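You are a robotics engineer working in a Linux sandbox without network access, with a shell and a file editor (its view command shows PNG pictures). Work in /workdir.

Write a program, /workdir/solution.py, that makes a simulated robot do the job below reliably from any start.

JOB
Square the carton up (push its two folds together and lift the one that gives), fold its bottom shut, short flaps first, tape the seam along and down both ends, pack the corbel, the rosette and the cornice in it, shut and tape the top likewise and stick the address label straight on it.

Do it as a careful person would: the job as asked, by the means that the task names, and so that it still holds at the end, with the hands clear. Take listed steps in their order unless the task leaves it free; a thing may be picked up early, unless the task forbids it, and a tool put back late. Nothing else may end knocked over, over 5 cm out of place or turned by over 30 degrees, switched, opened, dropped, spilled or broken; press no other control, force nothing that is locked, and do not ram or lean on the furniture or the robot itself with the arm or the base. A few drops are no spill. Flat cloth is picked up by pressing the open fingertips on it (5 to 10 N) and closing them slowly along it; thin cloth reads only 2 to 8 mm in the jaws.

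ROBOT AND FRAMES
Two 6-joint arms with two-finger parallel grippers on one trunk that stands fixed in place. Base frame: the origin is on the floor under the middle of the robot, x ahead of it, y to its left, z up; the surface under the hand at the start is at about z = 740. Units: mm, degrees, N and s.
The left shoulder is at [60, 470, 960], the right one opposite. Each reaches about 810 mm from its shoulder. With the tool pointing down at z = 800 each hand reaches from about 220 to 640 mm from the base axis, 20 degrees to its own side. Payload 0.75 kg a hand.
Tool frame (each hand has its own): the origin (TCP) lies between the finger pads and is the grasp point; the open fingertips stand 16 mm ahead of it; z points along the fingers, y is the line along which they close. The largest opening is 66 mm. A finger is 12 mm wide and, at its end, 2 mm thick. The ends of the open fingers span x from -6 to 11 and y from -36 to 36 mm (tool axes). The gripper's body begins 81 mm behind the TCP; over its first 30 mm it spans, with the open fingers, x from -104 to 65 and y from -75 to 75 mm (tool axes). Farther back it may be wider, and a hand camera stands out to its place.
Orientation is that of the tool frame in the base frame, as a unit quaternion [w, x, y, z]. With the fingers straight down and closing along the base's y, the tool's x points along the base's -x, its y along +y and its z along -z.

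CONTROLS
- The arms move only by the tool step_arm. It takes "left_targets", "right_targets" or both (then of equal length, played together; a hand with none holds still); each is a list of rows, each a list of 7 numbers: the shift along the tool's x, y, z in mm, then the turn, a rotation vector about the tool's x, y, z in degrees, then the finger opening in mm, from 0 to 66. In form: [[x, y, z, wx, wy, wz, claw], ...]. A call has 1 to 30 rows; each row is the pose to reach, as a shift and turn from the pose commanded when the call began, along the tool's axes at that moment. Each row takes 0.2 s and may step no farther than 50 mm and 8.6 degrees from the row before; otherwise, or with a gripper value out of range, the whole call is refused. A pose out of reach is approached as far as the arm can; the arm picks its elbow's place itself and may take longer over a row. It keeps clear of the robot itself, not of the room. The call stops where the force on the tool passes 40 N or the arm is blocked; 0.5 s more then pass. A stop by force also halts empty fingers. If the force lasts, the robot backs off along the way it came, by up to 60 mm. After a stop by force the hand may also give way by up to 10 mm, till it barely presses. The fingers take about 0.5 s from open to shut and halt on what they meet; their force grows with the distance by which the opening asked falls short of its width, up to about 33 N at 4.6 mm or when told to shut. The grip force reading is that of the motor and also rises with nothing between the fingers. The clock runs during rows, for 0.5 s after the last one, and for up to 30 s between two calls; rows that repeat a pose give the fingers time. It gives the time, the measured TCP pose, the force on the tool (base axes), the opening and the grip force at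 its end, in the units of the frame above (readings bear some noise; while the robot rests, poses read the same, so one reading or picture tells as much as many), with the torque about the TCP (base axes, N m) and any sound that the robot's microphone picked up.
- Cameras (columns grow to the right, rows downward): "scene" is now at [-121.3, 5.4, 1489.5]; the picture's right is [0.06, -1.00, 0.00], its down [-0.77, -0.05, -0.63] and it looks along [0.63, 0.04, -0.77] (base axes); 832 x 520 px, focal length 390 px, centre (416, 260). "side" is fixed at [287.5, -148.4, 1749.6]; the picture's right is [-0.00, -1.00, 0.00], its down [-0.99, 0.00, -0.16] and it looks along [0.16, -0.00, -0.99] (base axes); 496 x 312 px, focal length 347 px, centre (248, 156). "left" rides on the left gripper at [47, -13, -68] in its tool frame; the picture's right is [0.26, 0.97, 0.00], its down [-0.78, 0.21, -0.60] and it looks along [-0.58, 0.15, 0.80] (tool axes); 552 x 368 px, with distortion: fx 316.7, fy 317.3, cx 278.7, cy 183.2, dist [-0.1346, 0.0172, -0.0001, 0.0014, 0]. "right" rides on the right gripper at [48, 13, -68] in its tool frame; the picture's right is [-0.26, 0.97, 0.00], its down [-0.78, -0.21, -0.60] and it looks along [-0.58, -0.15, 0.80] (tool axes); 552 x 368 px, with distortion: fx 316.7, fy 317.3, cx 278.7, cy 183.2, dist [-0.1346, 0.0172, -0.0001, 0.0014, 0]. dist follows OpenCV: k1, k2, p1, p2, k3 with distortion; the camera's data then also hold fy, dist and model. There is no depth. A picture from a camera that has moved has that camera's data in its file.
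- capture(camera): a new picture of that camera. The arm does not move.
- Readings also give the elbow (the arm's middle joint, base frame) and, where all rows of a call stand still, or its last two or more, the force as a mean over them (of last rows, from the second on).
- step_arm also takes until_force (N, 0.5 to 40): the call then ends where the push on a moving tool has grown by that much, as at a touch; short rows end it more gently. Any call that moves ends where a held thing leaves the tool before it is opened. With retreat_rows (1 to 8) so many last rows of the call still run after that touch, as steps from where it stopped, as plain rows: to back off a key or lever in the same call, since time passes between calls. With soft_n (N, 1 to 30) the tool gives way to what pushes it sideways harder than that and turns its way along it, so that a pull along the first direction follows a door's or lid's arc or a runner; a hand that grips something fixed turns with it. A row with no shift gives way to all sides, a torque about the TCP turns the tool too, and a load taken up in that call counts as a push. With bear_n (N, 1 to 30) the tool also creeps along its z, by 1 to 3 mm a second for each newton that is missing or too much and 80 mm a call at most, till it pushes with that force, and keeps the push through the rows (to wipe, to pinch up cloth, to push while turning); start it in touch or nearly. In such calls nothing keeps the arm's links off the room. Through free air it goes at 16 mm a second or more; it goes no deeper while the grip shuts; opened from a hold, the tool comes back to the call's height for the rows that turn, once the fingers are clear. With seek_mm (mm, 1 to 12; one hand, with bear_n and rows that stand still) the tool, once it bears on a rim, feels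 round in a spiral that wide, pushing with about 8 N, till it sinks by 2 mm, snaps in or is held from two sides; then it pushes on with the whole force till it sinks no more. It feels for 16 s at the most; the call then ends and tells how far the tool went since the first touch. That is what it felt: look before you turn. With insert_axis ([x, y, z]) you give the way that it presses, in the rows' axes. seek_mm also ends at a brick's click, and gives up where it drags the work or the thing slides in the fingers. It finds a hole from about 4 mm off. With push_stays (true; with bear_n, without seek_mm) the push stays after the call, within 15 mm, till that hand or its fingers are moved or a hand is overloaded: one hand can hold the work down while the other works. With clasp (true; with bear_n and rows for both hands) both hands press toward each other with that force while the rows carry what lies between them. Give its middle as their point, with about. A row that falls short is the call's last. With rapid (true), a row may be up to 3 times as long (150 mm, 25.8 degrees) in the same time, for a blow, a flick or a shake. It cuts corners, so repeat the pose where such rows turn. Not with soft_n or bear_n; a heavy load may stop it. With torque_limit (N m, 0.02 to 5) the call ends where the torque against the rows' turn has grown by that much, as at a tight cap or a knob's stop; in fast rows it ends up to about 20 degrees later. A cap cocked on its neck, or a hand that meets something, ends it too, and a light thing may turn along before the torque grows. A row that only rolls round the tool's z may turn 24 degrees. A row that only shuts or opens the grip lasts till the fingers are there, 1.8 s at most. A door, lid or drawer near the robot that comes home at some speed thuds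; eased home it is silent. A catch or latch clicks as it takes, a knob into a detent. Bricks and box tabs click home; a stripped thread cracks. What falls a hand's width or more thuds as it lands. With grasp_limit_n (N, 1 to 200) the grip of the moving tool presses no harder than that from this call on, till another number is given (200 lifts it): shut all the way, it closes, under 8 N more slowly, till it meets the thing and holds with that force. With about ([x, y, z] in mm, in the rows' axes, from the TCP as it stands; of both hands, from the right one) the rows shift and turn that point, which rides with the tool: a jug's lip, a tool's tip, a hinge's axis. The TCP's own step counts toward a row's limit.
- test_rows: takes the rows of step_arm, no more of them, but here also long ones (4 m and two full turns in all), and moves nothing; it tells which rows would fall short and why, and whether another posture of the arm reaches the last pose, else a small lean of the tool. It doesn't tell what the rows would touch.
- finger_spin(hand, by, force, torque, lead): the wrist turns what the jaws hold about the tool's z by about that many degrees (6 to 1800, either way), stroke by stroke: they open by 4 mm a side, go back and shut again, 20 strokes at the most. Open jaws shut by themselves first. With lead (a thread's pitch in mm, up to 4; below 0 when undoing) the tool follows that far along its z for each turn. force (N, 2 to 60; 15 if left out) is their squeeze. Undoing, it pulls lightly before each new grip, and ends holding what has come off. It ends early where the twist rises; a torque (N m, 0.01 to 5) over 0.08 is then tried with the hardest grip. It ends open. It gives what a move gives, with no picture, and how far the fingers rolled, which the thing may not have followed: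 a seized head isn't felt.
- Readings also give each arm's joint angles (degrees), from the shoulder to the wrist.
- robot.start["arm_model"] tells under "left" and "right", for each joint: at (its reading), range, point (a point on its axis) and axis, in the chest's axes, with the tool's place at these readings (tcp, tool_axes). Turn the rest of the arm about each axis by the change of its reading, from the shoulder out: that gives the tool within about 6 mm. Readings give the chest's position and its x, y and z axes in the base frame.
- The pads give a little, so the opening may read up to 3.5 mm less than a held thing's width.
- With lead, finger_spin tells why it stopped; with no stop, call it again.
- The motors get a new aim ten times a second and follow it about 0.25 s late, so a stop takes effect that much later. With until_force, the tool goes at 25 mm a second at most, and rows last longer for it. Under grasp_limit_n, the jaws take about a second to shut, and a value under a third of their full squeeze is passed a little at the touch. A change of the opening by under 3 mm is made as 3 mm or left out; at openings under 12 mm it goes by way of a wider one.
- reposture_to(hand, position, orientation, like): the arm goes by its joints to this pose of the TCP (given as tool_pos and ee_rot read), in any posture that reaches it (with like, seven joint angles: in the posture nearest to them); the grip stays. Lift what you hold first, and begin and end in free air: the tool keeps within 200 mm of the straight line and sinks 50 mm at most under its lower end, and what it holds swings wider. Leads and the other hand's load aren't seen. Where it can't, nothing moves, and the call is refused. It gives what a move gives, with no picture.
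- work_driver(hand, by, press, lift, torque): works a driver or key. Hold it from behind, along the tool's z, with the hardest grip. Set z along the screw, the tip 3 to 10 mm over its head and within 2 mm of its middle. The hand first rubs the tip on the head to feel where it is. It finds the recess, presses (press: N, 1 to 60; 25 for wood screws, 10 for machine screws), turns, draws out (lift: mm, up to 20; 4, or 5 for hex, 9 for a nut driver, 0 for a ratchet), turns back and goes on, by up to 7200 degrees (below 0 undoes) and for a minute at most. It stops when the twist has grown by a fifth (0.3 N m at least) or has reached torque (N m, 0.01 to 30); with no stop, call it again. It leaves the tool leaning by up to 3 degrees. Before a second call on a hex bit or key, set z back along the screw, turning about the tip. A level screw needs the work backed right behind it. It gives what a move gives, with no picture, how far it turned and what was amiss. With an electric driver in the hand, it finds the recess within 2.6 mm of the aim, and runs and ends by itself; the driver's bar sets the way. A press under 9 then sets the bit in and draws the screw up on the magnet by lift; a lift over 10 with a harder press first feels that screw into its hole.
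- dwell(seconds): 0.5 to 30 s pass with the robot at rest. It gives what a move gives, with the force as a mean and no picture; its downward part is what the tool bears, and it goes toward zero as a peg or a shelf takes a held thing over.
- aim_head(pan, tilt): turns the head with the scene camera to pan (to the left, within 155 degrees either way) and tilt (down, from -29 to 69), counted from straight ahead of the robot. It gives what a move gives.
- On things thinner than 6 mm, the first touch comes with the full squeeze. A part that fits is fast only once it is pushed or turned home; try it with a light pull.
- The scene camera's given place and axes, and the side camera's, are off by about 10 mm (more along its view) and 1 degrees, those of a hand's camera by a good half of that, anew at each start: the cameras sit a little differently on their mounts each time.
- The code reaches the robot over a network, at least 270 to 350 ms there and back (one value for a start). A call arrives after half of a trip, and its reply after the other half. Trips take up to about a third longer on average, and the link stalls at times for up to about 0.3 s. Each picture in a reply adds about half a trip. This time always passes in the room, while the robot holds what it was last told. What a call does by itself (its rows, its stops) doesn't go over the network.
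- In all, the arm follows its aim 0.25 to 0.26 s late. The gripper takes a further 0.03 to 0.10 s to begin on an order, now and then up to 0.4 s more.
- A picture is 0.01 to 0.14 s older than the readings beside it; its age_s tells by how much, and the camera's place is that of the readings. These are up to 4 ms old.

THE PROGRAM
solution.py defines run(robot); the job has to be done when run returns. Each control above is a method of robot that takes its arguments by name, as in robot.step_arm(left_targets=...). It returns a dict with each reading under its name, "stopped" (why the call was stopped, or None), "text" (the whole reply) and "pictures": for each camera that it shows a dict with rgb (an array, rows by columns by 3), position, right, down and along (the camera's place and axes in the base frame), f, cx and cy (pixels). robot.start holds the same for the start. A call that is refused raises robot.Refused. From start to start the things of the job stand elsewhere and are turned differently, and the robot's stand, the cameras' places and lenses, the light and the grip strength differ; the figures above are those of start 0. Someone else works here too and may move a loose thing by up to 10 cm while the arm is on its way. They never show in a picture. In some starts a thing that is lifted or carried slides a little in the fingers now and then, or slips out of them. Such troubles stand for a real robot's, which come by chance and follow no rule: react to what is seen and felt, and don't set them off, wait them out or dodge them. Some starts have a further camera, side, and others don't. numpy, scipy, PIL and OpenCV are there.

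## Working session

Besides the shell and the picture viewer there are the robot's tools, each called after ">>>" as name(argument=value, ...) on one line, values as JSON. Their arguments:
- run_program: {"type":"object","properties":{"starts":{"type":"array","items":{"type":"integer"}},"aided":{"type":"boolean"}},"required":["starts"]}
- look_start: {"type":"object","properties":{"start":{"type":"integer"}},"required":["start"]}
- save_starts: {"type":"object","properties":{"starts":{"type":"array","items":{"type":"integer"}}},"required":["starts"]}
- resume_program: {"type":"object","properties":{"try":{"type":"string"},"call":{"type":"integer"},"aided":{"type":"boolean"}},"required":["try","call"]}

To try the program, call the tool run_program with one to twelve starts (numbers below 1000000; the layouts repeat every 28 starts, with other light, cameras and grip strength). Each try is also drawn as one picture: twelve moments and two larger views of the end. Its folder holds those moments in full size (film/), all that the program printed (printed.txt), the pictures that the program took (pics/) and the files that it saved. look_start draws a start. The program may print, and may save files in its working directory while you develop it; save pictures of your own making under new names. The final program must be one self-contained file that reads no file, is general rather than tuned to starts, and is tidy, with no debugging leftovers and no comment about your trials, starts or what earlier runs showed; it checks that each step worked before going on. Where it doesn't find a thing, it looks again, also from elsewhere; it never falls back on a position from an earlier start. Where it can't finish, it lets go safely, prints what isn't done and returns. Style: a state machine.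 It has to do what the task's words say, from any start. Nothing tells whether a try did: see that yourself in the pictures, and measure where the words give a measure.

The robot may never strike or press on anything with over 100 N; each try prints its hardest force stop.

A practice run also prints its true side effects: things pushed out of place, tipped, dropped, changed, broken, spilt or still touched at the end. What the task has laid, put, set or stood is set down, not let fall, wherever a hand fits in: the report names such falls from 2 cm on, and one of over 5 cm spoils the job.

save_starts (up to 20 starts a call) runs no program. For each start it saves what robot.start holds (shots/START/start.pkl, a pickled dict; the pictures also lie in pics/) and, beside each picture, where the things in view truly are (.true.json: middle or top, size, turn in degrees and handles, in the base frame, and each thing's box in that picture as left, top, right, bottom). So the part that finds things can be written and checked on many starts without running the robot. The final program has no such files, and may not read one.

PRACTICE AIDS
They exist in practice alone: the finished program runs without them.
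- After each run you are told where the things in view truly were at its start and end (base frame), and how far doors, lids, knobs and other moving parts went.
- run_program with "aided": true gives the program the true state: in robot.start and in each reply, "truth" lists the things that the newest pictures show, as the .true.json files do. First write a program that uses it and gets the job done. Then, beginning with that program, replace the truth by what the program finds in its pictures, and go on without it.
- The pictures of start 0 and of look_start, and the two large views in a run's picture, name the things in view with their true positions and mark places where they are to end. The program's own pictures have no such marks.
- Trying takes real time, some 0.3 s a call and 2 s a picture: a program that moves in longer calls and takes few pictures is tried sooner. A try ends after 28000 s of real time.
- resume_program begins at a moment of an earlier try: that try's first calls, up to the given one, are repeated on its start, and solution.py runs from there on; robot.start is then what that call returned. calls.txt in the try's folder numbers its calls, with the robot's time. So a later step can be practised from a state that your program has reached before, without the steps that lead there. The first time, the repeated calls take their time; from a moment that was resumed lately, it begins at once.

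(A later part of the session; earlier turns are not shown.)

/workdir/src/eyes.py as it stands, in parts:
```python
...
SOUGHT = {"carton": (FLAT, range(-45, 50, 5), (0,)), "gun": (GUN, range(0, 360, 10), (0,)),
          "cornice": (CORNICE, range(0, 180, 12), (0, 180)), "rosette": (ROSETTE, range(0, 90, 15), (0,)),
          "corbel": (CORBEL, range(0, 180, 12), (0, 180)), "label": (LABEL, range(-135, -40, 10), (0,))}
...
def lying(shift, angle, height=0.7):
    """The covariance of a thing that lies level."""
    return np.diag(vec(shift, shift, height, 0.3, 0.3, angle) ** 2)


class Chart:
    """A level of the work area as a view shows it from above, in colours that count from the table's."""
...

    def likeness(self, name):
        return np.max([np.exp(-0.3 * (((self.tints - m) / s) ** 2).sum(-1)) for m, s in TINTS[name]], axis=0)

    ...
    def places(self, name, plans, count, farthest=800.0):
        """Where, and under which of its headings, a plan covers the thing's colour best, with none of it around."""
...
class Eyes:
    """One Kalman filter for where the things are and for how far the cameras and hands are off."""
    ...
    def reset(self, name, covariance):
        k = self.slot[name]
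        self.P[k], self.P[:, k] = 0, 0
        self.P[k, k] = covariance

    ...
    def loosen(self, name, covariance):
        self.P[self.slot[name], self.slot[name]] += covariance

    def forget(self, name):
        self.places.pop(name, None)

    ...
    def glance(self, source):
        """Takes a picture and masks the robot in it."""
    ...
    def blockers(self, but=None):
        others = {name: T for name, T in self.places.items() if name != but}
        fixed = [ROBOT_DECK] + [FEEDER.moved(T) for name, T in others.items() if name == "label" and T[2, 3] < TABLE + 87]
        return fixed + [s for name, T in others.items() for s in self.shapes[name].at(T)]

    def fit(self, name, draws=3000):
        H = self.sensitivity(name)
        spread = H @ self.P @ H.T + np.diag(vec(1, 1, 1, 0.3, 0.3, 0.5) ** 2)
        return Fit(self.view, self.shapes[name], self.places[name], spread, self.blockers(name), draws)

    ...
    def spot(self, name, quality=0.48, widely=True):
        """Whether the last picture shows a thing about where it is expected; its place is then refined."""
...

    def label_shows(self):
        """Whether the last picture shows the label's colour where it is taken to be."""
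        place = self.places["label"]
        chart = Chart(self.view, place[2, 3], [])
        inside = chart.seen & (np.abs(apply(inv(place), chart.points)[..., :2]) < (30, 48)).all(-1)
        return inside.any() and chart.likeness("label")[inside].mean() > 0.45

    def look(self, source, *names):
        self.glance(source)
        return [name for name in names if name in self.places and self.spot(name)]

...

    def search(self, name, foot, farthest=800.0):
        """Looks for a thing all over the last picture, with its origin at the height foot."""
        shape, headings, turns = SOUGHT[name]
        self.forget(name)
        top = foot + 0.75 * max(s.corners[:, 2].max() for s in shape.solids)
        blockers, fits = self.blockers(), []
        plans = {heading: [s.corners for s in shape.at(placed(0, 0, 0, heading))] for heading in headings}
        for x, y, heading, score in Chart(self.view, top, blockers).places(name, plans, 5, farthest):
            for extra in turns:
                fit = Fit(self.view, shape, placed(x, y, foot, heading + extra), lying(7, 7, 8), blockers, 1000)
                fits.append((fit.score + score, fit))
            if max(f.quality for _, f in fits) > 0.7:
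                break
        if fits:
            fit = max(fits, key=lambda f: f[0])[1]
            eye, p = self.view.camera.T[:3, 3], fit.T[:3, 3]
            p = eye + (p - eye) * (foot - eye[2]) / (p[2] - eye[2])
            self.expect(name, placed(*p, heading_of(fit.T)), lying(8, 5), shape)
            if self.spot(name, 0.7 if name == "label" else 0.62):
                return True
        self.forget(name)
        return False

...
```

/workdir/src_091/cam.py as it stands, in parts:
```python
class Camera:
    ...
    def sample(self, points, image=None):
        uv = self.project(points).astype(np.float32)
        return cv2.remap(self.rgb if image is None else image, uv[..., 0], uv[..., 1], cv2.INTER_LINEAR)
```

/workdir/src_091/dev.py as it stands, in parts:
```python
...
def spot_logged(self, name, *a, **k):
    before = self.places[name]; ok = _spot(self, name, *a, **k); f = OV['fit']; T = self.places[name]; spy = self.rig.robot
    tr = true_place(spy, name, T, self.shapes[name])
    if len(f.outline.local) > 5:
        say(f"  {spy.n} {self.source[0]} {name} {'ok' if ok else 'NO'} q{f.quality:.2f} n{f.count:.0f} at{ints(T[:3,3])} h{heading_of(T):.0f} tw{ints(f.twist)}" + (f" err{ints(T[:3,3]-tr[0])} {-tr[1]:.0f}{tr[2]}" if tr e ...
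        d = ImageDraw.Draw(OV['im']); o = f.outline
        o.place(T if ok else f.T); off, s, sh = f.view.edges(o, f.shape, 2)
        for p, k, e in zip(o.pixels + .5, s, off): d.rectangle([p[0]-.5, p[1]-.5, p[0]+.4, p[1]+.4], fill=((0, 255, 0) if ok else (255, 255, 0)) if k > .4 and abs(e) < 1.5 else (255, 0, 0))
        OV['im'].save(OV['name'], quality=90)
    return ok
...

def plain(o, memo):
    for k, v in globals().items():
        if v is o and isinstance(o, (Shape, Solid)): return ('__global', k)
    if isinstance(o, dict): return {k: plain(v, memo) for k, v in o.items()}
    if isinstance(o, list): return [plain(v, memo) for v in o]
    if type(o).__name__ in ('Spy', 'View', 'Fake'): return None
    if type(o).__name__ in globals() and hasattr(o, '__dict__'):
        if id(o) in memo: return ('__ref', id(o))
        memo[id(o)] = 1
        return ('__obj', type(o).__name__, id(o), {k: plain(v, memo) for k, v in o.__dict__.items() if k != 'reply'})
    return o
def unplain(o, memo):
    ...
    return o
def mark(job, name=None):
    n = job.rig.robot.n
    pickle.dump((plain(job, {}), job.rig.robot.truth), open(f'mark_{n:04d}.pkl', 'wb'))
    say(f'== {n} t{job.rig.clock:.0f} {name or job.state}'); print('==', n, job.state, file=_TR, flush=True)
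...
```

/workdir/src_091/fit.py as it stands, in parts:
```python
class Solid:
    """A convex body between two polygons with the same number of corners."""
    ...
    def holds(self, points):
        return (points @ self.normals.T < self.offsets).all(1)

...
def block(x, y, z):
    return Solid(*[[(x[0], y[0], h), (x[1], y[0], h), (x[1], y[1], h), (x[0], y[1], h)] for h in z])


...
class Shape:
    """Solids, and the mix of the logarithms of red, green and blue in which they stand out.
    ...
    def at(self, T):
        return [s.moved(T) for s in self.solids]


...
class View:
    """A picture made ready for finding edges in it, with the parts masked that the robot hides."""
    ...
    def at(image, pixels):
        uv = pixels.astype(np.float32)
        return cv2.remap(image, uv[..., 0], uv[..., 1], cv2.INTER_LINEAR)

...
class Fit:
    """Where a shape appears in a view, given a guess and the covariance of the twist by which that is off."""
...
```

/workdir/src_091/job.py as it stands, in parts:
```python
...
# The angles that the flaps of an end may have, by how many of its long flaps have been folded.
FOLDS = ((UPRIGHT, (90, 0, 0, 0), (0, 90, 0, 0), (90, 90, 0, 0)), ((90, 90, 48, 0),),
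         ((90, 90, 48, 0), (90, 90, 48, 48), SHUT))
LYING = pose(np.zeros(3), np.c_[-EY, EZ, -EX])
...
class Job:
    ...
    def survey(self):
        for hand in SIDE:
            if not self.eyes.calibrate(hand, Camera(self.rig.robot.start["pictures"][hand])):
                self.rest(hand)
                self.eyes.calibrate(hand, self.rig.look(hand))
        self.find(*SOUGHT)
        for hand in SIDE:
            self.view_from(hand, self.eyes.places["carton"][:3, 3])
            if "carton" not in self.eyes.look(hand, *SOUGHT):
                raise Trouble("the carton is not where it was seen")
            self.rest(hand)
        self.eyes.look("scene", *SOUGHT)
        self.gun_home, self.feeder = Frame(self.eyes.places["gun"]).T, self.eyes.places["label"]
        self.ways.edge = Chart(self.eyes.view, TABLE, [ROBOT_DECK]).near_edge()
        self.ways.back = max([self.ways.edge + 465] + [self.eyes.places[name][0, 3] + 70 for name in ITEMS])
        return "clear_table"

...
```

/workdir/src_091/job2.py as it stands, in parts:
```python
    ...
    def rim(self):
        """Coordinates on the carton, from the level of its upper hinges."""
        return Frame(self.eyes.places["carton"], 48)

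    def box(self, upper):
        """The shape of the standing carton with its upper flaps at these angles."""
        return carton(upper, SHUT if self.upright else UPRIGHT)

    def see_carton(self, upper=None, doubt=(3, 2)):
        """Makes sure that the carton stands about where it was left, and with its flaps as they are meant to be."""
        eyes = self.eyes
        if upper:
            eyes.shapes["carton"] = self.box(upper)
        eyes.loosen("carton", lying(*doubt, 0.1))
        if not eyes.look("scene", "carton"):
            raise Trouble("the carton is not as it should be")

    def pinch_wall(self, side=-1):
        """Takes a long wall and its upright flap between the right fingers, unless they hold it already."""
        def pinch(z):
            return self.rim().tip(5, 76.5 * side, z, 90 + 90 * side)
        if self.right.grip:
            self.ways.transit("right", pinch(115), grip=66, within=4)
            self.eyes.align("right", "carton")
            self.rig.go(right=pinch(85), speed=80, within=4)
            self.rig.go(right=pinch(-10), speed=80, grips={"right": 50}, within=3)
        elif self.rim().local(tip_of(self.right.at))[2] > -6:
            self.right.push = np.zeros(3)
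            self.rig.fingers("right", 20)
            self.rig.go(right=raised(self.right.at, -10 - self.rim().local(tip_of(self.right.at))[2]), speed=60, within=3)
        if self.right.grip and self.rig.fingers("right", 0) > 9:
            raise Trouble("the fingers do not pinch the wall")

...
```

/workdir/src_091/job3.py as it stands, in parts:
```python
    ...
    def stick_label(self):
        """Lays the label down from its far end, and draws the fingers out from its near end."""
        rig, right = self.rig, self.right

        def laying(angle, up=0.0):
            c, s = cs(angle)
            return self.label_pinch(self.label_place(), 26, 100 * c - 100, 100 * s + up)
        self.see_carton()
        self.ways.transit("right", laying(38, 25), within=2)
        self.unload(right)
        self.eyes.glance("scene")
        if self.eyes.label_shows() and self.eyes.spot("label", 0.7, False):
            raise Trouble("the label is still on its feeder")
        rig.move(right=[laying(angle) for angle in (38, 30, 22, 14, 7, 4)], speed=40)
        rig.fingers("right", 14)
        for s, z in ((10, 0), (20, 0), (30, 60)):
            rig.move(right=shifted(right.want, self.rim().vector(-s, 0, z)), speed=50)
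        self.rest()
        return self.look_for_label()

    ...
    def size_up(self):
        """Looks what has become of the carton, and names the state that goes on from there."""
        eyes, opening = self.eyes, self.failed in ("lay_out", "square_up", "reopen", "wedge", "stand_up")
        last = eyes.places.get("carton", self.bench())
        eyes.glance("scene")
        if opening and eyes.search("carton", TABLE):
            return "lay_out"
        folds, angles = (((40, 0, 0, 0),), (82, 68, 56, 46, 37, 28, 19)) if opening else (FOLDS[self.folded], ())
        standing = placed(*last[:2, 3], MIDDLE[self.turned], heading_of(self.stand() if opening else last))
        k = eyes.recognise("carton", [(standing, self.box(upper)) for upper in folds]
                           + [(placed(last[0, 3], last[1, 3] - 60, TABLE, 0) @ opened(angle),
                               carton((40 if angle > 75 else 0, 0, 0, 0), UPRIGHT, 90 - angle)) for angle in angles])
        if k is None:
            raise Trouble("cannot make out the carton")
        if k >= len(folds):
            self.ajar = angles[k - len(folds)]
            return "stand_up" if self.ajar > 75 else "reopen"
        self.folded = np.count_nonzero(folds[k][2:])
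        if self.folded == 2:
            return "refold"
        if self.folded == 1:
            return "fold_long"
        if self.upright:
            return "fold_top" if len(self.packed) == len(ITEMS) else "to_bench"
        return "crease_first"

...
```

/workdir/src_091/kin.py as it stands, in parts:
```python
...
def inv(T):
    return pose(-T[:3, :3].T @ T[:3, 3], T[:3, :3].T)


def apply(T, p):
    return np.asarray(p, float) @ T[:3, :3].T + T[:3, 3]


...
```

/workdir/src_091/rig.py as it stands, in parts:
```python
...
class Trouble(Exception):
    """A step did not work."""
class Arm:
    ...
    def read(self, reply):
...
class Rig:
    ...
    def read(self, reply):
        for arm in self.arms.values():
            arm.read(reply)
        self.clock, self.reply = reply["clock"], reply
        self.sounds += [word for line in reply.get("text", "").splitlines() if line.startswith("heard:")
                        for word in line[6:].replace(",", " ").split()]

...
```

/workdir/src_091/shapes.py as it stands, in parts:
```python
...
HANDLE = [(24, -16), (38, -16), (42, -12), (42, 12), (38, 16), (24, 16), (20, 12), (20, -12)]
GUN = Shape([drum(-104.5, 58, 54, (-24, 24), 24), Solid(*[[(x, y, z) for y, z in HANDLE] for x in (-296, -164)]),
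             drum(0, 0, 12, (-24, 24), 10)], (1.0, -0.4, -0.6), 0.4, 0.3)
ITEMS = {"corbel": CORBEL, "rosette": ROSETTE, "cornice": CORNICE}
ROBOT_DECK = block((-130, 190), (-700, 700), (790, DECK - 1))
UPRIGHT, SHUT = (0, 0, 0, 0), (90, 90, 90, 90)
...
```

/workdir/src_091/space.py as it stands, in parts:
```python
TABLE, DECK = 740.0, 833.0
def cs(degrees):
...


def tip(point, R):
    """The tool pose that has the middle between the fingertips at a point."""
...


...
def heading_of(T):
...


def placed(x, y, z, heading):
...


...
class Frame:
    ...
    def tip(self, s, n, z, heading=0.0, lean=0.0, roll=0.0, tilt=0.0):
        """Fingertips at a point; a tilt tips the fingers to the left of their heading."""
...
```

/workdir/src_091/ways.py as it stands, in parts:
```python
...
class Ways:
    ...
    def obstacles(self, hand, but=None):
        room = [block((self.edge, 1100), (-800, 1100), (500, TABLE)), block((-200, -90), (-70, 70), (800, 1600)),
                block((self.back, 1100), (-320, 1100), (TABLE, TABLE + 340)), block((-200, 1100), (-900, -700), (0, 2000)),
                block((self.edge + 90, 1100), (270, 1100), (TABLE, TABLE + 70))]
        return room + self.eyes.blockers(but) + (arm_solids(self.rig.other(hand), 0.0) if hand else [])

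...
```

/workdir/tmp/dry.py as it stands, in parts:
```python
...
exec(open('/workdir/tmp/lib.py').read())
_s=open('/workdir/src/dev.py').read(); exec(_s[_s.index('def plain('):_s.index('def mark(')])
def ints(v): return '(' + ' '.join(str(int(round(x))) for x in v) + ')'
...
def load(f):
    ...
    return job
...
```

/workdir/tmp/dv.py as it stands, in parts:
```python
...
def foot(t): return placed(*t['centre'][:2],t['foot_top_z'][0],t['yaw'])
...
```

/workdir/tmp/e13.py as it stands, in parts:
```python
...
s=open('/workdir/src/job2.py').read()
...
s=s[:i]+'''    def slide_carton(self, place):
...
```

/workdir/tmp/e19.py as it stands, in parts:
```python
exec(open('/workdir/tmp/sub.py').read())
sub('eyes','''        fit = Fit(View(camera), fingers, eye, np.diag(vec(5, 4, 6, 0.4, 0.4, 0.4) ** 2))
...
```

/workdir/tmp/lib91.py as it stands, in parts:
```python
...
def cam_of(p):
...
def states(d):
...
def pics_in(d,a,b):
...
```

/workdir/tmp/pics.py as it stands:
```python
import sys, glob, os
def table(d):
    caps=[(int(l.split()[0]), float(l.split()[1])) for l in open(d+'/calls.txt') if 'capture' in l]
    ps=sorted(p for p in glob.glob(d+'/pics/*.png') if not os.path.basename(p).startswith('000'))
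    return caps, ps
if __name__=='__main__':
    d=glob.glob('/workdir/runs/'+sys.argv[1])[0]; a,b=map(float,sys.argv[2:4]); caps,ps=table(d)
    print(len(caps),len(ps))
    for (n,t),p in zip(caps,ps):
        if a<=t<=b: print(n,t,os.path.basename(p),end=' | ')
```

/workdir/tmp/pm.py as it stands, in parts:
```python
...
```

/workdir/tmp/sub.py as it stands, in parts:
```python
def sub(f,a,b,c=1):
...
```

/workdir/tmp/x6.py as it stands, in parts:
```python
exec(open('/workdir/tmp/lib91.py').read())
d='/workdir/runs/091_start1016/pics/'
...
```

```bash
cd /workdir; grep -n "" runs/087_start42/trace.txt | awk -F'[: ]' '$2>=292 && $2<=318' | cut -c1-220 | head -30; grep -n "STOP\|TROUBLE\|heard\| gun " runs/087_start42/log.txt | tail -20 | cut -c1-200; python3 tmp/pics.py 091_start1034 600 760; ls runs/091_start1034; python3 tmp/pm.py runs/087_start42/ov_0319_scene.jpg runs/091_start1034/pics/*371*.png
```

```text
225:293 tape:2049 hover:1971 settled r w(-138 0 -15) e(2 -1 0) P(0 0 0) F(-2 1 -11) o22  
226:295 tape:2051 roll:1966  r w(-131 0 -15) e(-2 1 -1) P(0 0 0) F(-2 0 -11) o22  
227:296 feel:1981 roll:1966  r w(-121 0 -15) e(2 -2 -2) P(3 0 0) F(-13 8 -8) o22 rip 
228:297 feel:1981 roll:1966  r w(-121 1 -15) e(4 -3 -2) P(6 0 0) F(-13 7 -8) o22 rip 
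229:298 feel:1981 roll:1966  r w(-121 1 -15) e(4 -3 -2) P(6 0 0) F(-14 8 -7) o23  
230:299 feel:1981 roll:1966  r w(-121 1 -15) e(3 -3 -2) P(6 0 0) F(-14 8 -8) o23  
231:300 lay:1999 roll:1966  r w(-121 2 -51) e(3 -1 1) P(6 0 0) F(-5 -1 0) o24  
232:301 tape:2056 roll:1966  r w(-140 2 93) e(3 0 8) P(0 0 0) F(-2 3 -9) o22 snap 
233:302 tape:2058  l w(-85 141 78) e(0 -1 0) P(0 0 0) F(12 0 -2) o0  
234:304 tape:2059 rest:1336  l w(-355 401 118) e(-2 1 -3) P(0 0 0) F(6 3 2) o66  
236:312 recover:2398 back_off:2358 op65.9 l w(327 403 1026) e(0 0 0) P(0 0 0) F(1 0 2) o66  
237:313 recover:2398 back_off:2358 op49.7 r w(496 -482 986) e(0 0 0) P(0 0 0) F(-1 0 -1) o50  
238:314 back_off:2361 withdraw:2341  r w(486 -482 1036) e(1 -1 4) P(0 0 0) F(2 0 -5) o50  
239:316 back_off:2362 rest:1336  r w(330 -490 1030) e(2 -1 6) P(0 0 0) F(6 0 4) o66  
240:317 back_off:2362 rest:1336 settled r w(330 -490 1030) e(-1 -2 0) P(0 0 0) F(1 0 3) o66  
67:   STOP 168 ['stopped in row 2 (left hand): the held thing left the tool; the commanded pose is now the measu'] crease_first:1808 crease:1797
78:  236 r gun ok q0.65 n108 at(620 -518 769) h7 tw(2 0 1 0 0 1) err(1 4 0) -0
80:  250 s gun ok q0.76 n60 at(476 -226 944) h152 tw(-16 -4 5 -2 6 2) err(3 -2 -4) -1
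82:  251 l gun ok q0.74 n34 at(473 -225 948) h151 tw(-3 2 4 1 1 -1) err(0 -1 -2) -2
84:  255 s gun ok q0.81 n45 at(466 -207 873) h144 tw(0 -1 -1 -1 0 0) err(-2 0 -2) -2
86:  265 s gun ok q0.74 n62 at(440 -189 926) h141 tw(-10 2 -1 0 3 0) err(-1 2 -1) -5
88:  268 s gun ok q0.66 n52 at(401 -162 926) h138 tw(-5 2 0 0 1 0) err(-3 -2 0) -5
91:  280 s gun ok q0.58 n36 at(360 -129 926) h-29 tw(1 0 1 0 0 0) err(1 0 -1) -4
93:  283 s gun ok q0.68 n20 at(321 -105 925) h-38 tw(4 -8 0 -3 -1 0) err(2 -1 -2) -3
95:  286 s gun NO q0.47 n4 at(299 -82 925) h-32 tw(1 -2 0 -1 0 0) err(2 4 -1) -3
97:  294 s gun ok q0.60 n56 at(261 -53 898) h-31 tw(-1 -1 0 3 -2 0) err(4 3 -2) -2
98:    301 heard: snap tape:2056 roll:1966
99:   STOP 307 ['stopped in row 21 (right hand): the held thing left the tool; the commanded pose is now the mea'] tape:2060 put_gun_back:2067
101:TROUBLE 310 tape Trouble('a move was stopped (stopped in row 21 (right hand): the held thing left the tool)') tape:2060 put_gun_back:2067 transit:1246 go:808 move_logged:2593 move:758
103:   STOP 338 ['stopped in row 18 (right hand): the arm was blocked; the commanded pose is now the measured one'] recover:2403 find:1360 vantages:1352 view_from:1342
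105:TROUBLE 341 recover Trouble('a move was stopped (stopped in row 18 (right hand): the arm was blocked)') recover:2403 find:1360 vantages:1352 view_from:1342 transit:1246 go:808 move_logged:2593 mov
107:   STOP 367 ['stopped in row 17 (right hand): the arm was blocked (upper arm on something outside); the comma'] recover:2403 find:1360 vantages:1352 view_from:1342
109:TROUBLE 370 recover Trouble('a move was stopped (stopped in row 17 (right hand): the arm was blocked (upper arm on something outside))') recover:2403 find:1360 vantages:1352 view_from:1342 transit
111:   STOP 396 ['stopped in row 17 (right hand): the arm was blocked (upper arm on something outside); the comma'] recover:2403 find:1360 vantages:1352 view_from:1342
113:TROUBLE 399 recover Trouble('a move was stopped (stopped in row 17 (right hand): the arm was blocked (upper arm on something outside))') recover:2403 find:1360 vantages:1352 view_from:1342 transit
70 70
303 603.7 343_scene.png | 306 609.5 346_scene.png | 312 620.7 352_scene.png | 330 676.9 371_scene.png | 332 680.6 373_scene.png | 334 684.5 375_scene.png | 336 688.1 377_scene.png | 338 692.0 379_right.png | 340 695.4 381_scene.png | 344 707.5 385_left.png | 371 749.6 413_scene.png | 373 754.3 415_right.png | calls.txt
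film
film.png
pics
printed.txt
solution.py
```

View /workdir/tmp/m.png

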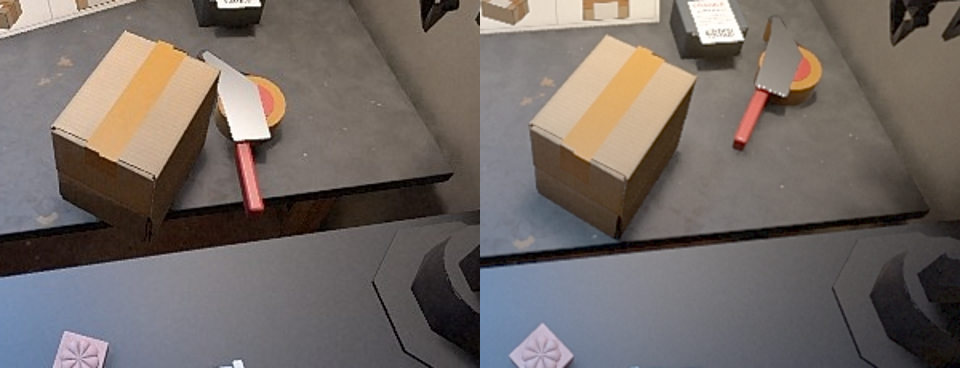

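```bash
cd /workdir; cat > tmp/e20.py <<'E'
exec(open('/workdir/tmp/sub.py').read())
sub('ways','''        room = [block((self.edge, 1100), (-800, 1100), (500, TABLE)), block((-200, -90), (-70, 70), (800, 1600)),
                block((self.back, 1100),''','''        self.back = max([self.back] + [T[0, 3] + 70 for name, T in self.eyes.places.items() if name in ITEMS])
        room = [block((self.edge, 1100), (-800, 1100), (500, TABLE)), block((-200, -90), (-70, 70), (800, 1600)),
                block((self.back, 1100),''')
sub('job','''        self.ways.back = max([self.ways.edge + 465] + [self.eyes.places[name][0, 3] + 70 for name in ITEMS])
''','''        self.ways.back = self.ways.edge + 465
''')
sub('job','''FOLDS = ((UPRIGHT, (90, 0, 0, 0), (0, 90, 0, 0), (90, 90, 0, 0)), ((90, 90, 48, 0),),
         ((90, 90, 48, 0), (90, 90, 48, 48), SHUT))''','''FOLDS = ((UPRIGHT, (90, 0, 0, 0), (0, 90, 0, 0), (90, 90, 0, 0), (0, 0, -6, -4), (90, 48, -6, -4), (48, 48, -3, -2)),
         ((90, 90, 48, 0),), ((90, 90, 48, 0), (90, 90, 48, 48), SHUT))''')
sub('job3','self.folded = np.count_nonzero(folds[k][2:])','self.folded = sum(angle > 0 for angle in folds[k][2:])')
sub('job2','''        """Makes sure that the carton stands about where it was left, and with its flaps as they are meant to be."""
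        eyes = self.eyes
        if upper:
            eyes.shapes["carton"] = self.box(upper)
        eyes.loosen("carton", lying(*doubt, 0.1))
        if not eyes.look("scene", "carton"):
            raise Trouble("the carton is not as it should be")
''','''        """Makes sure that the carton stands about where it was left, with its flaps as they are meant to be or a little splayed."""
        eyes = self.eyes
        eyes.loosen("carton", lying(*doubt, 0.1))
        eyes.glance("scene")
        for splay in (0, -5, -10):
            if upper:
                eyes.shapes["carton"] = self.box((*upper[:2], upper[2] or splay, upper[3] or 0.6 * splay))
            if eyes.spot("carton"):
                return
        raise Trouble("the carton is not as it should be")
''')
sub('job2','''        """Takes a long wall and its upright flap between the right fingers, unless they hold it already."""
        def pinch(z):
            return self.rim().tip(5, 76.5 * side, z, 90 + 90 * side)''','''        """Takes a long wall and its upright flap between the right fingers; a flap that has been in the way is leant outward."""
        def pinch(z):
            return self.rim().tip(5, 76.5 * side, z, 90 + 90 * side, tilt=4 * self.flaps_bent)''')
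E
python3 tmp/e20.py
cat > tmp/x10.py <<'E'
exec(open('/workdir/tmp/lib91.py').read())
import pickle
_s=open('/workdir/src/dev.py').read(); exec(_s[_s.index('def plain('):_s.index('def mark(')])
SEG=[(-104.5+54*cs(a)[0], -58+54*cs(a)[1]) for a in range(-172,0,15)]
GUN_OVER=Shape([Solid(*[[(x,y,z) for x,y in SEG] for z in (-27,22)]), Solid(*[[(x,-y,z-3) for y,z in HANDLE] for x in (-296,-164)])],(1.0,-0.4,-0.6),0.4,0.3)
class R: arms={}
def eyes_of(cam):
    e=Eyes(R); e.source='scene'; e.mounted=cam.T; e.view=View(cam); e.reset('glance',np.eye(6)*0.1); return e
def cover(e,name):
    T=e.places[name]; s=e.shapes[name].at(T)[0]; z=s.corners[:,2].max()-1
    ch=Chart(e.view,z,[]); inside=ch.seen&s.holds(ch.points.reshape(-1,3)).reshape(ch.seen.shape)
    return ch.likeness(name)[inside].mean()
files=sys.argv[1:]; ims=[]
for f in files:
    cam=cam_of(f); im=Image.fromarray(cam.rgb.astype(np.uint8)); d=ImageDraw.Draw(im); print(f[-32:],end=' ')
    for shape,col in ((GUN,(0,255,0)),(GUN_OVER,(0,200,255))):
        e=eyes_of(cam_of(f)); SOUGHT['gun']=(shape,)+SOUGHT['gun'][1:]
        ok=e.search('gun',769)
        if ok:
            F=e.fit('gun'); T=e.places['gun']; print(f'| q{F.quality:.2f} n{F.count:.0f} cover {cover(e,"gun"):.2f}',T[:2,3],f'h{heading_of(T):.0f}',end=' ')
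            for p in F.outline.pixels+.5: d.rectangle([p[0]-.5,p[1]-.5,p[0]+.4,p[1]+.4],fill=col)
        else: print('| -',end=' ')
    print(); im.save(f'/workdir/tmp/g_{len(ims)}.png'); ims.append(im)
E
ls runs/087_start42/pics | grep scene | tail -14 | tr '\n' ' '; python3 tmp/x10.py runs/087_start42/pics/{349,351,353,355}_scene.png runs/091_start1034/pics/{371,373,375,377}_scene.png runs/091_start10{12,13,18,21,16,23,24,26,32,33,34,35}/pics/00[3-9]_scene.png 2>&1 | tail -40
```

```text
393_scene.json 393_scene.png 409_scene.json 409_scene.png 416_scene.json 416_scene.png 418_scene.json 418_scene.png 420_scene.json 420_scene.png 422_scene.json 422_scene.png 438_scene.json 438_scene.png s/087_start42/pics/349_scene.png | - | - 
Traceback (most recent call last):
  File "/workdir/tmp/x10.py", line 15, in <module>
    cam=cam_of(f); im=Image.fromarray(cam.rgb.astype(np.uint8)); d=ImageDraw.Draw(im); print(f[-32:],end=' ')
  File "<string>", line 8, in cam_of
FileNotFoundError: [Errno 2] No such file or directory: 'runs/087_start42/pics/351_scene.json'
```

```bash
cd /workdir; ls runs/087_start42/pics | grep scene.png | sed -n '/^34/,$p' | tr '\n' ' '; cat > tmp/x11.py <<'E'
exec(open('/workdir/tmp/x10.py').read().split('files=sys.argv')[0])
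ims=[]
for f in sys.argv[1:]:
    cam=cam_of(f); e=eyes_of(cam); im=Image.fromarray(cam.rgb.astype(np.uint8)).resize((cam.rgb.shape[1]*3,cam.rgb.shape[0]*3),Image.BICUBIC); d=ImageDraw.Draw(im)
    ch=Chart(e.view,769+18,e.blockers()); shape=GUN_OVER
    plans={h:[s.corners for s in shape.at(placed(0,0,0,h))] for h in range(0,360,10)}
    for k,(x,y,h,sc) in enumerate(ch.places('gun',plans,3)):
        F=Fit(e.view,shape,placed(x,y,769,h),lying(7,7,8),e.blockers(),1000); print(f[-28:],x,y,h,round(sc,2),f'q{F.quality:.2f} n{F.count:.0f} s{F.score:.2f}',F.T[:3,3],round(heading_of(F.T)))
        if k==0:
            c=F.outline.pixels.mean(0)*3
            for p in (F.outline.pixels+.5)*3: d.rectangle([p[0]-1,p[1]-1,p[0]+1,p[1]+1],fill=(0,255,0))
    ims.append(im.crop((int(c[0])-240,int(c[1])-260,int(c[0])+240,int(c[1])+220)))
o=Image.new('RGB',(480*len(ims),480))
for i,m in enumerate(ims): o.paste(m,(480*i,0))
o.save('/workdir/tmp/m.png')
E
python3 tmp/x11.py runs/087_start42/pics/349_scene.png runs/091_start1034/pics/371_scene.png
```

```text
349_scene.png 358_scene.png 360_scene.png 362_scene.png 364_scene.png 380_scene.png 387_scene.png 389_scene.png 391_scene.png 393_scene.png 409_scene.png 416_scene.png 418_scene.png 420_scene.png 422_scene.png 438_scene.png 7_start42/pics/349_scene.png 676.0 -140.0 350 0.22 q0.16 n11 s0.15 [ 676.9 -144.3  773.3] -22
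7_start42/pics/349_scene.png 308.0 -148.0 160 0.14 q0.16 n12 s0.15 [ 301.3 -147.1  763.2] 165
7_start42/pics/349_scene.png 340.0 -200.0 170 0.13 q0.10 n6 s0.10 [ 340.4 -199.9  769.2] 170
start1034/pics/371_scene.png 628.0 -508.0 320 0.33 q0.61 n35 s0.60 [ 636.1 -498.5  768.8] -37
start1034/pics/371_scene.png 680.0 -164.0 340 0.25 q0.17 n10 s0.17 [ 681.  -167.1  772.2] -21
start1034/pics/371_scene.png 300.0 -376.0 140 0.21 q0.43 n28 s0.43 [ 301.1 -373.7  770.2] 141
```

View /workdir/tmp/m.png

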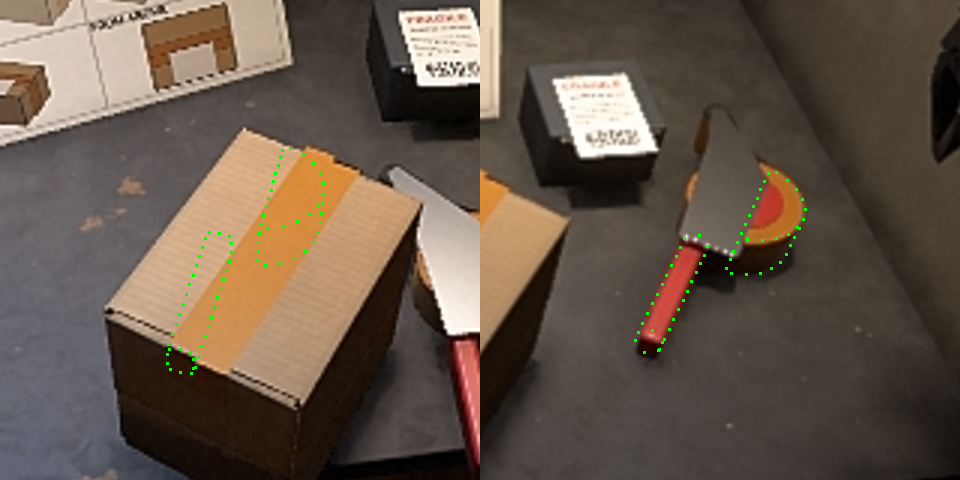

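```bash
cd /workdir; cat > tmp/x12.py <<'E'
exec(open('/workdir/tmp/x10.py').read().split('files=sys.argv')[0])
def load_eye(f):
    p,cd,free,truth=pickle.load(open(f,'rb')); e=unplain(p,{}); cam=object.__new__(Camera); cam.__dict__.update(cd); e.view=View(cam); e.view.free=np.float32(free); return e,truth
if __name__=='__main__':
  ims=[]
  for f in sys.argv[1:]:
    e,truth=load_eye(f); cam=e.view.camera; print(truth['red tape gun'])
    ch=Chart(e.view,769+18,e.blockers()); like=ch.likeness('gun')*ch.seen
    rgb=cam.sample(ch.points,cam.rgb.astype(np.float32))
    ims+= [Image.fromarray(np.uint8(rgb[::-1,::-1])).resize((510,420)), Image.fromarray(np.uint8(255*like[::-1,::-1])).resize((510,420)).convert('RGB')]
    for (x,y) in ((300,-292),(280,-292),(430,-360),(430,-345),(420,-330)):
        i,j=int((x+40)/4),int((y+720)/4); print(x,y,ch.tints[i,j].round(2).tolist(),like[i,j].round(2))
  o=Image.new('RGB',(510*len(ims),420))
  for i,m in enumerate(ims): o.paste(m,(510*i,0))
  o.save('/workdir/tmp/m.png')
E
python3 tmp/x12.py runs/087_start42/eye_0319.pkl; grep -n "" runs/087_start42/log.txt | sed -n 101,104p | cut -c1-200
```

```text
{'name': 'red tape gun', 'centre': [406.0, -319.0, 767.0], 'size': [307.0, 125.0, 58.0], 'yaw': -5.0, 'tilt': 175, 'foot_top_z': [724.0, 810.0], 'handles': [[315.0, -293.0, 759.0]], 'n': 319}
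300 -292 [0.24, 0.61, 0.14] 0.34
280 -292 [-0.01, 0.68, 0.14] 0.52
430 -360 [0.12, 0.78, 0.22] 0.66
430 -345 [0.37, 0.43, 0.14] 0.13
420 -330 [0.68, 0.04, 0.11] 0.0
101:TROUBLE 310 tape Trouble('a move was stopped (stopped in row 21 (right hand): the held thing left the tool)') tape:2060 put_gun_back:2067 transit:1246 go:808 move_logged:2593 move:758
102:== 311 t626 recover
103:   STOP 338 ['stopped in row 18 (right hand): the arm was blocked; the commanded pose is now the measured one'] recover:2403 find:1360 vantages:1352 view_from:1342
104:  end 341 c(424 -70 864) y143.0 t90 L=87? b[90? 90 90? 90] t[0? -0? -2? -0] 
```

View /workdir/tmp/m.png

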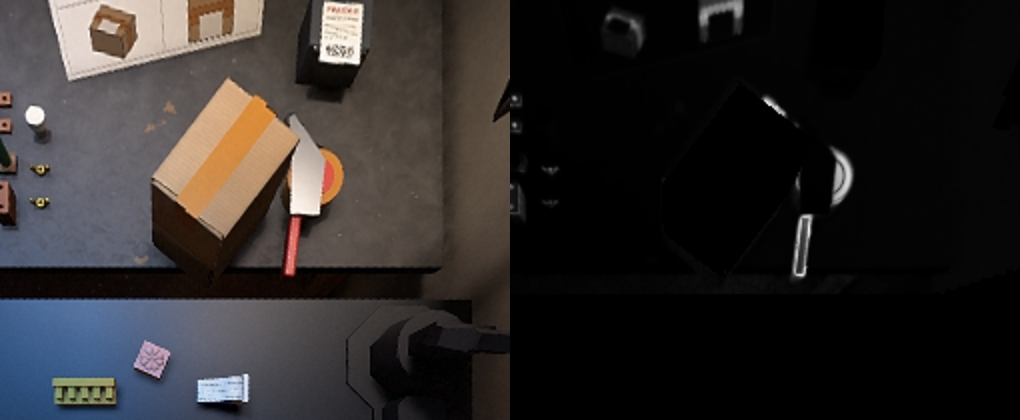

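```bash
cd /workdir; cat > tmp/x13.py <<'E'
exec(open('/workdir/tmp/x12.py').read().split("if __name__")[0])
import time
SEG=[(-104.5+54*cs(a)[0], -58+54*cs(a)[1]) for a in range(-150,-14,15)]
def mk(tilt):
    return Shape([Solid(*[[(x,y,z) for x,y in SEG] for z in (-27,23)]), Solid(*[[(x,-y,z+dz) for y,z in HANDLE] for x,dz in ((-296,-13),(-164,-4))])],(1.0,-0.4,-0.6),0.4,0.3)
GUN_OVER=mk(0)
def test(get,tag):
    print(tag,end=' ')
    for shape in (GUN,GUN_OVER):
        e=get(); SOUGHT['gun']=(shape,)+SOUGHT['gun'][1:]
        if e.search('gun',769):
            F=e.fit('gun'); T=e.places['gun']; print(f'| q{F.quality:.2f} n{F.count:.0f} cover {cover(e,"gun"):.2f}',T[:2,3],f'h{heading_of(T):.0f}',end=' ')
        else: print('| -',end=' ')
    print(flush=True)
if __name__=='__main__':
  for n in (319,321,323,325,327,330,333,348):
    f=f'/workdir/runs/087_start42/eye_{n:04d}.pkl'; test(lambda:load_eye(f)[0],f[-12:]+load_eye(f)[0].source)
  for n in (371,373,375,377):
    f=f'/workdir/runs/091_start1034/pics/{n}_scene.png'; test(lambda:eyes_of(cam_of(f)),f[-14:])
  for d in sorted(glob.glob('/workdir/runs/091_start*')):
    f=pics_in(d,0,30)[0][2]; f=f if '/' in f else d+'/pics/'+f; test(lambda:eyes_of(cam_of(f)),f[-25:])
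E
time python3 tmp/x13.py
```

```text
eye_0319.pklscene | - | - 
eye_0321.pklscene | - | - 
eye_0323.pklscene | - | - 
eye_0325.pklscene | - | - 
eye_0327.pklright | - | - 
eye_0330.pklright | - | - 
eye_0333.pklleft | - | - 
eye_0348.pklscene | - | - 
/371_scene.png | - | q0.65 n40 cover 0.79 [ 640.6 -491.6] h-36 
/373_scene.png | - | q0.64 n39 cover 0.79 [ 646.3 -483.3] h-35 
/375_scene.png | - | q0.68 n40 cover 0.82 [ 626.5 -488. ] h-36 
/377_scene.png | - | q0.65 n40 cover 0.82 [ 640.2 -506.6] h-36 
rt1012/pics/005_scene.png | q0.75 n65 cover 0.83 [ 540.1 -631.3] h-0 | q0.70 n35 cover 0.01 [  81.3 -627.1] h177 
rt1013/pics/005_scene.png | q0.74 n60 cover 0.80 [ 522.6 -560. ] h4 | q0.82 n27 cover 0.01 [  63.4 -589. ] h-178 
rt1016/pics/005_scene.png | q0.75 n56 cover 0.79 [ 684.2 -583.1] h-4 | - 
rt1018/pics/005_scene.png | q0.71 n58 cover 0.79 [ 559.6 -571.9] h1 | - 
rt1021/pics/002_right.png | - | - 
rt1023/pics/005_scene.png | q0.74 n64 cover 0.81 [ 587.2 -588.9] h2 | - 
rt1024/pics/005_scene.png | q0.77 n57 cover 0.80 [ 500.4 -550.4] h8 | q0.88 n23 cover 0.01 [  48.1 -616.5] h-174 
rt1026/pics/005_scene.png | q0.75 n56 cover 0.82 [ 492.1 -553.3] h3 | q0.87 n22 cover 0.01 [  33.3 -567.8] h-180 
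rt1032/pics/005_scene.png | q0.76 n64 cover 0.80 [ 534.1 -568.8] h1 | q0.73 n33 cover 0.01 [  78.2 -573.9] h179 
rt1033/pics/005_scene.png | q0.74 n65 cover 0.75 [ 535.5 -566. ] h1 | q0.70 n31 cover 0.01 [  76.8 -570.1] h179 
rt1034/pics/005_scene.png | q0.77 n59 cover 0.80 [ 580.2 -562.8] h0 | - 
rt1035/pics/005_scene.png | q0.68 n59 cover 0.83 [ 573.5 -492.8] h12 | - 
real	0m52.105s
user	1m12.330s
sys	0m1.624s
```

```bash
cd /workdir; cat > tmp/x14.py <<'E'
exec(open('/workdir/tmp/x13.py').read().split("if __name__=='__main__':\n  for n")[0])
ims=[]
for f in sys.argv[1:]:
    e=load_eye(f)[0]; cam=e.view.camera; im=Image.fromarray(cam.rgb.astype(np.uint8)).resize((cam.rgb.shape[1]*3,cam.rgb.shape[0]*3),Image.BICUBIC); d=ImageDraw.Draw(im)
    ch=Chart(e.view,769+18,e.blockers()); shape=GUN_OVER
    plans={h:[s.corners for s in shape.at(placed(0,0,0,h))] for h in range(0,360,10)}
    for k,(x,y,h,sc) in enumerate(ch.places('gun',plans,3)):
        F=Fit(e.view,shape,placed(x,y,769,h),lying(7,7,8),e.blockers(),1000); print(f[-28:],x,y,h,round(sc,2),f'q{F.quality:.2f} n{F.count:.0f} s{F.score:.2f}',F.T[:3,3],round(heading_of(F.T)))
        if k==0:
            c=F.outline.pixels.mean(0)*3
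            for p in (F.outline.pixels+.5)*3: d.rectangle([p[0]-1,p[1]-1,p[0]+1,p[1]+1],fill=(0,255,0))
    ims.append(im.crop((int(c[0])-240,int(c[1])-260,int(c[0])+240,int(c[1])+220)))
o=Image.new('RGB',(480*len(ims),480))
for i,m in enumerate(ims): o.paste(m,(480*i,0))
o.save('/workdir/tmp/m.png')
E
python3 tmp/x14.py runs/087_start42/eye_03{19,21,27}.pkl
```

```text
uns/087_start42/eye_0319.pkl 552.0 -296.0 350 0.16 q0.52 n35 s0.51 [ 556.3 -288.6  765.2] -6
uns/087_start42/eye_0319.pkl 208.0 -356.0 170 0.09 q0.34 n22 s0.33 [ 204.2 -361.9  770.3] 170
uns/087_start42/eye_0319.pkl 564.0 -376.0 310 0.04 q0.37 n14 s0.37 [ 559.8 -376.6  765.7] -50
uns/087_start42/eye_0321.pkl 548.0 -296.0 350 0.13 q0.47 n32 s0.46 [ 554.3 -287.3  767.1] -6
uns/087_start42/eye_0321.pkl 208.0 -356.0 170 0.06 q0.34 n22 s0.33 [ 201.9 -363.3  766. ] 170
uns/087_start42/eye_0321.pkl 68.0 -276.0 170 0.03 q0.50 n24 s0.48 [  77.4 -280.2  777.4] 170
```

View /workdir/tmp/m.png

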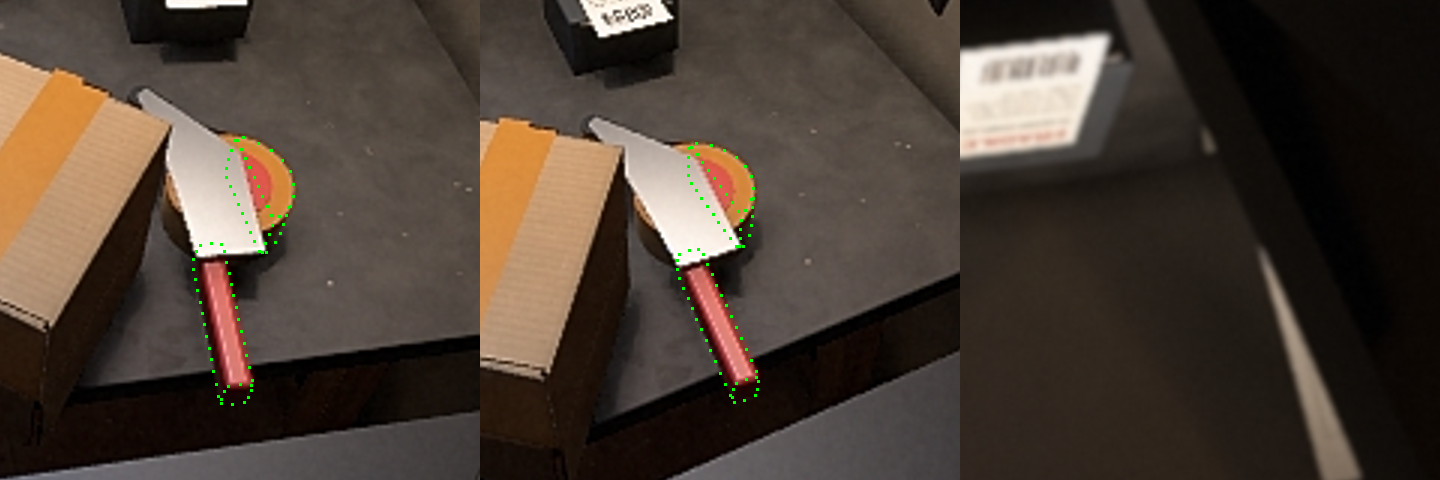

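```bash
cd /workdir; cat > tmp/e21.py <<'E'
exec(open('/workdir/tmp/sub.py').read())
sub('shapes','''ITEMS = {''','''# Of a gun that lies upside down there show the handle and as much of the roll's face as the side plate leaves free.
GUN_OVER = Shape([Solid(*[[(-104.5 + 54 * cs(a)[0], -58 + 54 * cs(a)[1], z) for a in range(-165, -14, 15)] for z in (21, 23)]),
                  Solid(*[[(x, -y, z - dip) for y, z in HANDLE] for x, dip in ((-296, 12), (-164, 4))])], GUN.paint, 0.4, 0.3)
ITEMS = {''')
sub('eyes','''    def label_shows(self):
        """Whether the last picture shows the label's colour where it is taken to be."""
        place = self.places["label"]
        chart = Chart(self.view, place[2, 3], [])
        inside = chart.seen & (np.abs(apply(inv(place), chart.points)[..., :2]) < (30, 48)).all(-1)
        return inside.any() and chart.likeness("label")[inside].mean() > 0.45
''','''    def shows(self, name):
        """Whether the last picture shows a thing's colour all over the top of its first solid."""
        top = self.shapes[name].at(self.places[name])[0].top
        chart, outline = Chart(self.view, top[:, 2].mean(), []), top[:, :2] * 0.82 + top[:, :2].mean(0) * 0.18
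        inside = chart.seen & (cv2.fillConvexPoly(np.zeros(chart.seen.shape, np.uint8), chart.cells(outline), 1) > 0)
        return inside.any() and chart.likeness(name)[inside].mean() > 0.45
''')
sub('eyes','''    def likeness(self, name):''','''    def cells(self, points):
        return np.int32(np.rint((points - (self.xs[0], self.ys[0])) / self.STEP))[:, ::-1]

    def likeness(self, name):''')
sub('job3','self.eyes.label_shows()','self.eyes.shows("label")')
sub('job3','eyes.label_shows()','eyes.shows("label")',0)
sub('eyes','''    def search(self, name, foot, farthest=800.0):
        """Looks for a thing all over the last picture, with its origin at the height foot."""
        shape, headings, turns = SOUGHT[name]
        self.forget(name)''','''    def search(self, name, foot, farthest=800.0, shape=None, quality=0.62):
        """Looks for a thing all over the last picture, with its origin at the height foot."""
        shape, headings, turns = shape or SOUGHT[name][0], *SOUGHT[name][1:]
        self.forget(name)''')
sub('eyes','''0.7 if name == "label" else 0.62''','''0.7 if name == "label" else quality''')
E
python3 tmp/e21.py
cat > tmp/x15.py <<'E'
exec(open('/workdir/tmp/lib91.py').read())
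import pickle
_s=open('/workdir/src/dev.py').read(); exec(_s[_s.index('def plain('):_s.index('def mark(')])
class R: arms={}
def eyes_of(cam):
    e=Eyes(R); e.source='scene'; e.mounted=cam.T; e.view=View(cam); e.reset('glance',np.eye(6)*0.1); return e
def load_eye(f):
    p,cd,free,truth=pickle.load(open(f,'rb')); e=unplain(p,{}); cam=object.__new__(Camera); cam.__dict__.update(cd); e.view=View(cam); e.view.free=np.float32(free); return e,truth
def cover(self,name):
    top = self.shapes[name].at(self.places[name])[0].top
    chart, outline = Chart(self.view, top[:, 2].mean(), []), top[:, :2] * 0.82 + top[:, :2].mean(0) * 0.18
    inside = chart.seen & (cv2.fillConvexPoly(np.zeros(chart.seen.shape, np.uint8), chart.cells(outline), 1) > 0)
    return chart.likeness(name)[inside].mean()
def test(get,tag):
    print(tag,end=' ')
    for shape in (GUN,GUN_OVER):
        e=get()
        if e.search('gun',769,shape=shape,quality=0.45):
            F=e.fit('gun'); T=e.places['gun']; print(f'| q{F.quality:.2f} n{F.count:.0f} cover {cover(e,"gun"):.2f}',T[:2,3],f'h{heading_of(T):.0f}',end=' ')
        else: print('| -',end=' ')
    print(flush=True)
if __name__=='__main__':
  for n in (319,321,323,325,330,333,348):
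    f=f'/workdir/runs/087_start42/eye_{n:04d}.pkl'; test(lambda:load_eye(f)[0],f[-12:]+load_eye(f)[0].source)
  for n in (371,373,375,377):
    f=f'/workdir/runs/091_start1034/pics/{n}_scene.png'; test(lambda:eyes_of(cam_of(f)),f[-14:])
  for f in sorted(glob.glob('/workdir/runs/087_start*/eye_0004.pkl')):
    test(lambda:load_eye(f)[0],f[-20:])
E
time python3 tmp/x15.py
```

```text
eye_0319.pklscene | - | q0.70 n48 cover 0.62 [ 551.9 -286.9] h-6 
eye_0321.pklscene | - | q0.68 n46 cover 0.57 [ 551.7 -286.5] h-6 
eye_0323.pklscene | - | q0.70 n47 cover 0.65 [ 553.7 -287.7] h-6 
eye_0325.pklscene | - | q0.68 n46 cover 0.68 [ 551.8 -286. ] h-6 
eye_0330.pklright | - | - 
eye_0333.pklleft | - | - 
eye_0348.pklscene | - | q0.69 n47 cover 0.62 [ 552.2 -286.6] h-6 
/371_scene.png | - | q0.74 n44 cover 0.80 [ 636.6 -494.6] h-36 
/373_scene.png | - | q0.73 n37 cover 0.78 [ 646.2 -495. ] h-36 
/375_scene.png | - | q0.75 n42 cover 0.84 [ 624.  -488.6] h-36 
/377_scene.png | - | q0.73 n42 cover 0.83 [ 640. -506.] h-36 
start36/eye_0004.pkl | q0.76 n59 cover 0.56 [ 634.5 -558.4] h-5 | - 
start40/eye_0004.pkl | q0.73 n66 cover 0.76 [ 556.2 -542. ] h2 | q0.61 n35 cover 0.01 [  98.1 -554.9] h180 
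start42/eye_0004.pkl | q0.76 n60 cover 0.77 [ 625.5 -515. ] h7 | - 
start43/eye_0004.pkl | q0.76 n55 cover 0.58 [ 606.  -532.5] h3 | q0.49 n23 cover 0.62 [ 587.6 -306.1] h-146 
start44/eye_0004.pkl | q0.73 n62 cover 0.67 [ 506.2 -533.9] h8 | q0.77 n25 cover 0.01 [  55.2 -603.5] h-173 
start45/eye_0004.pkl | q0.74 n59 cover 0.81 [ 547.3 -516.5] h7 | q0.65 n25 cover 0.01 [  93.9 -570.1] h-175 
start46/eye_0004.pkl | q0.75 n57 cover 0.82 [ 488.7 -540.9] h2 | - 
start47/eye_0004.pkl | q0.75 n63 cover 0.85 [ 504.  -499.8] h8 | q0.81 n28 cover 0.00 [  51.5 -559.7] h-175 
start48/eye_0004.pkl | q0.73 n63 cover 0.80 [ 533.3 -539.8] h-6 | q0.68 n35 cover 0.01 [  82.1 -491.8] h172 
start49/eye_0004.pkl | q0.77 n55 cover 0.78 [ 520.5 -565.5] h-11 | q0.69 n25 cover 0.01 [  71.1 -481.9] h168 
start50/eye_0004.pkl | q0.76 n61 cover 0.52 [ 702.1 -542. ] h14 | - 
start51/eye_0004.pkl | q0.80 n61 cover 0.73 [ 602.2 -546.5] h2 | - 
real	1m7.089s
user	1m29.019s
sys	0m2.186s
```

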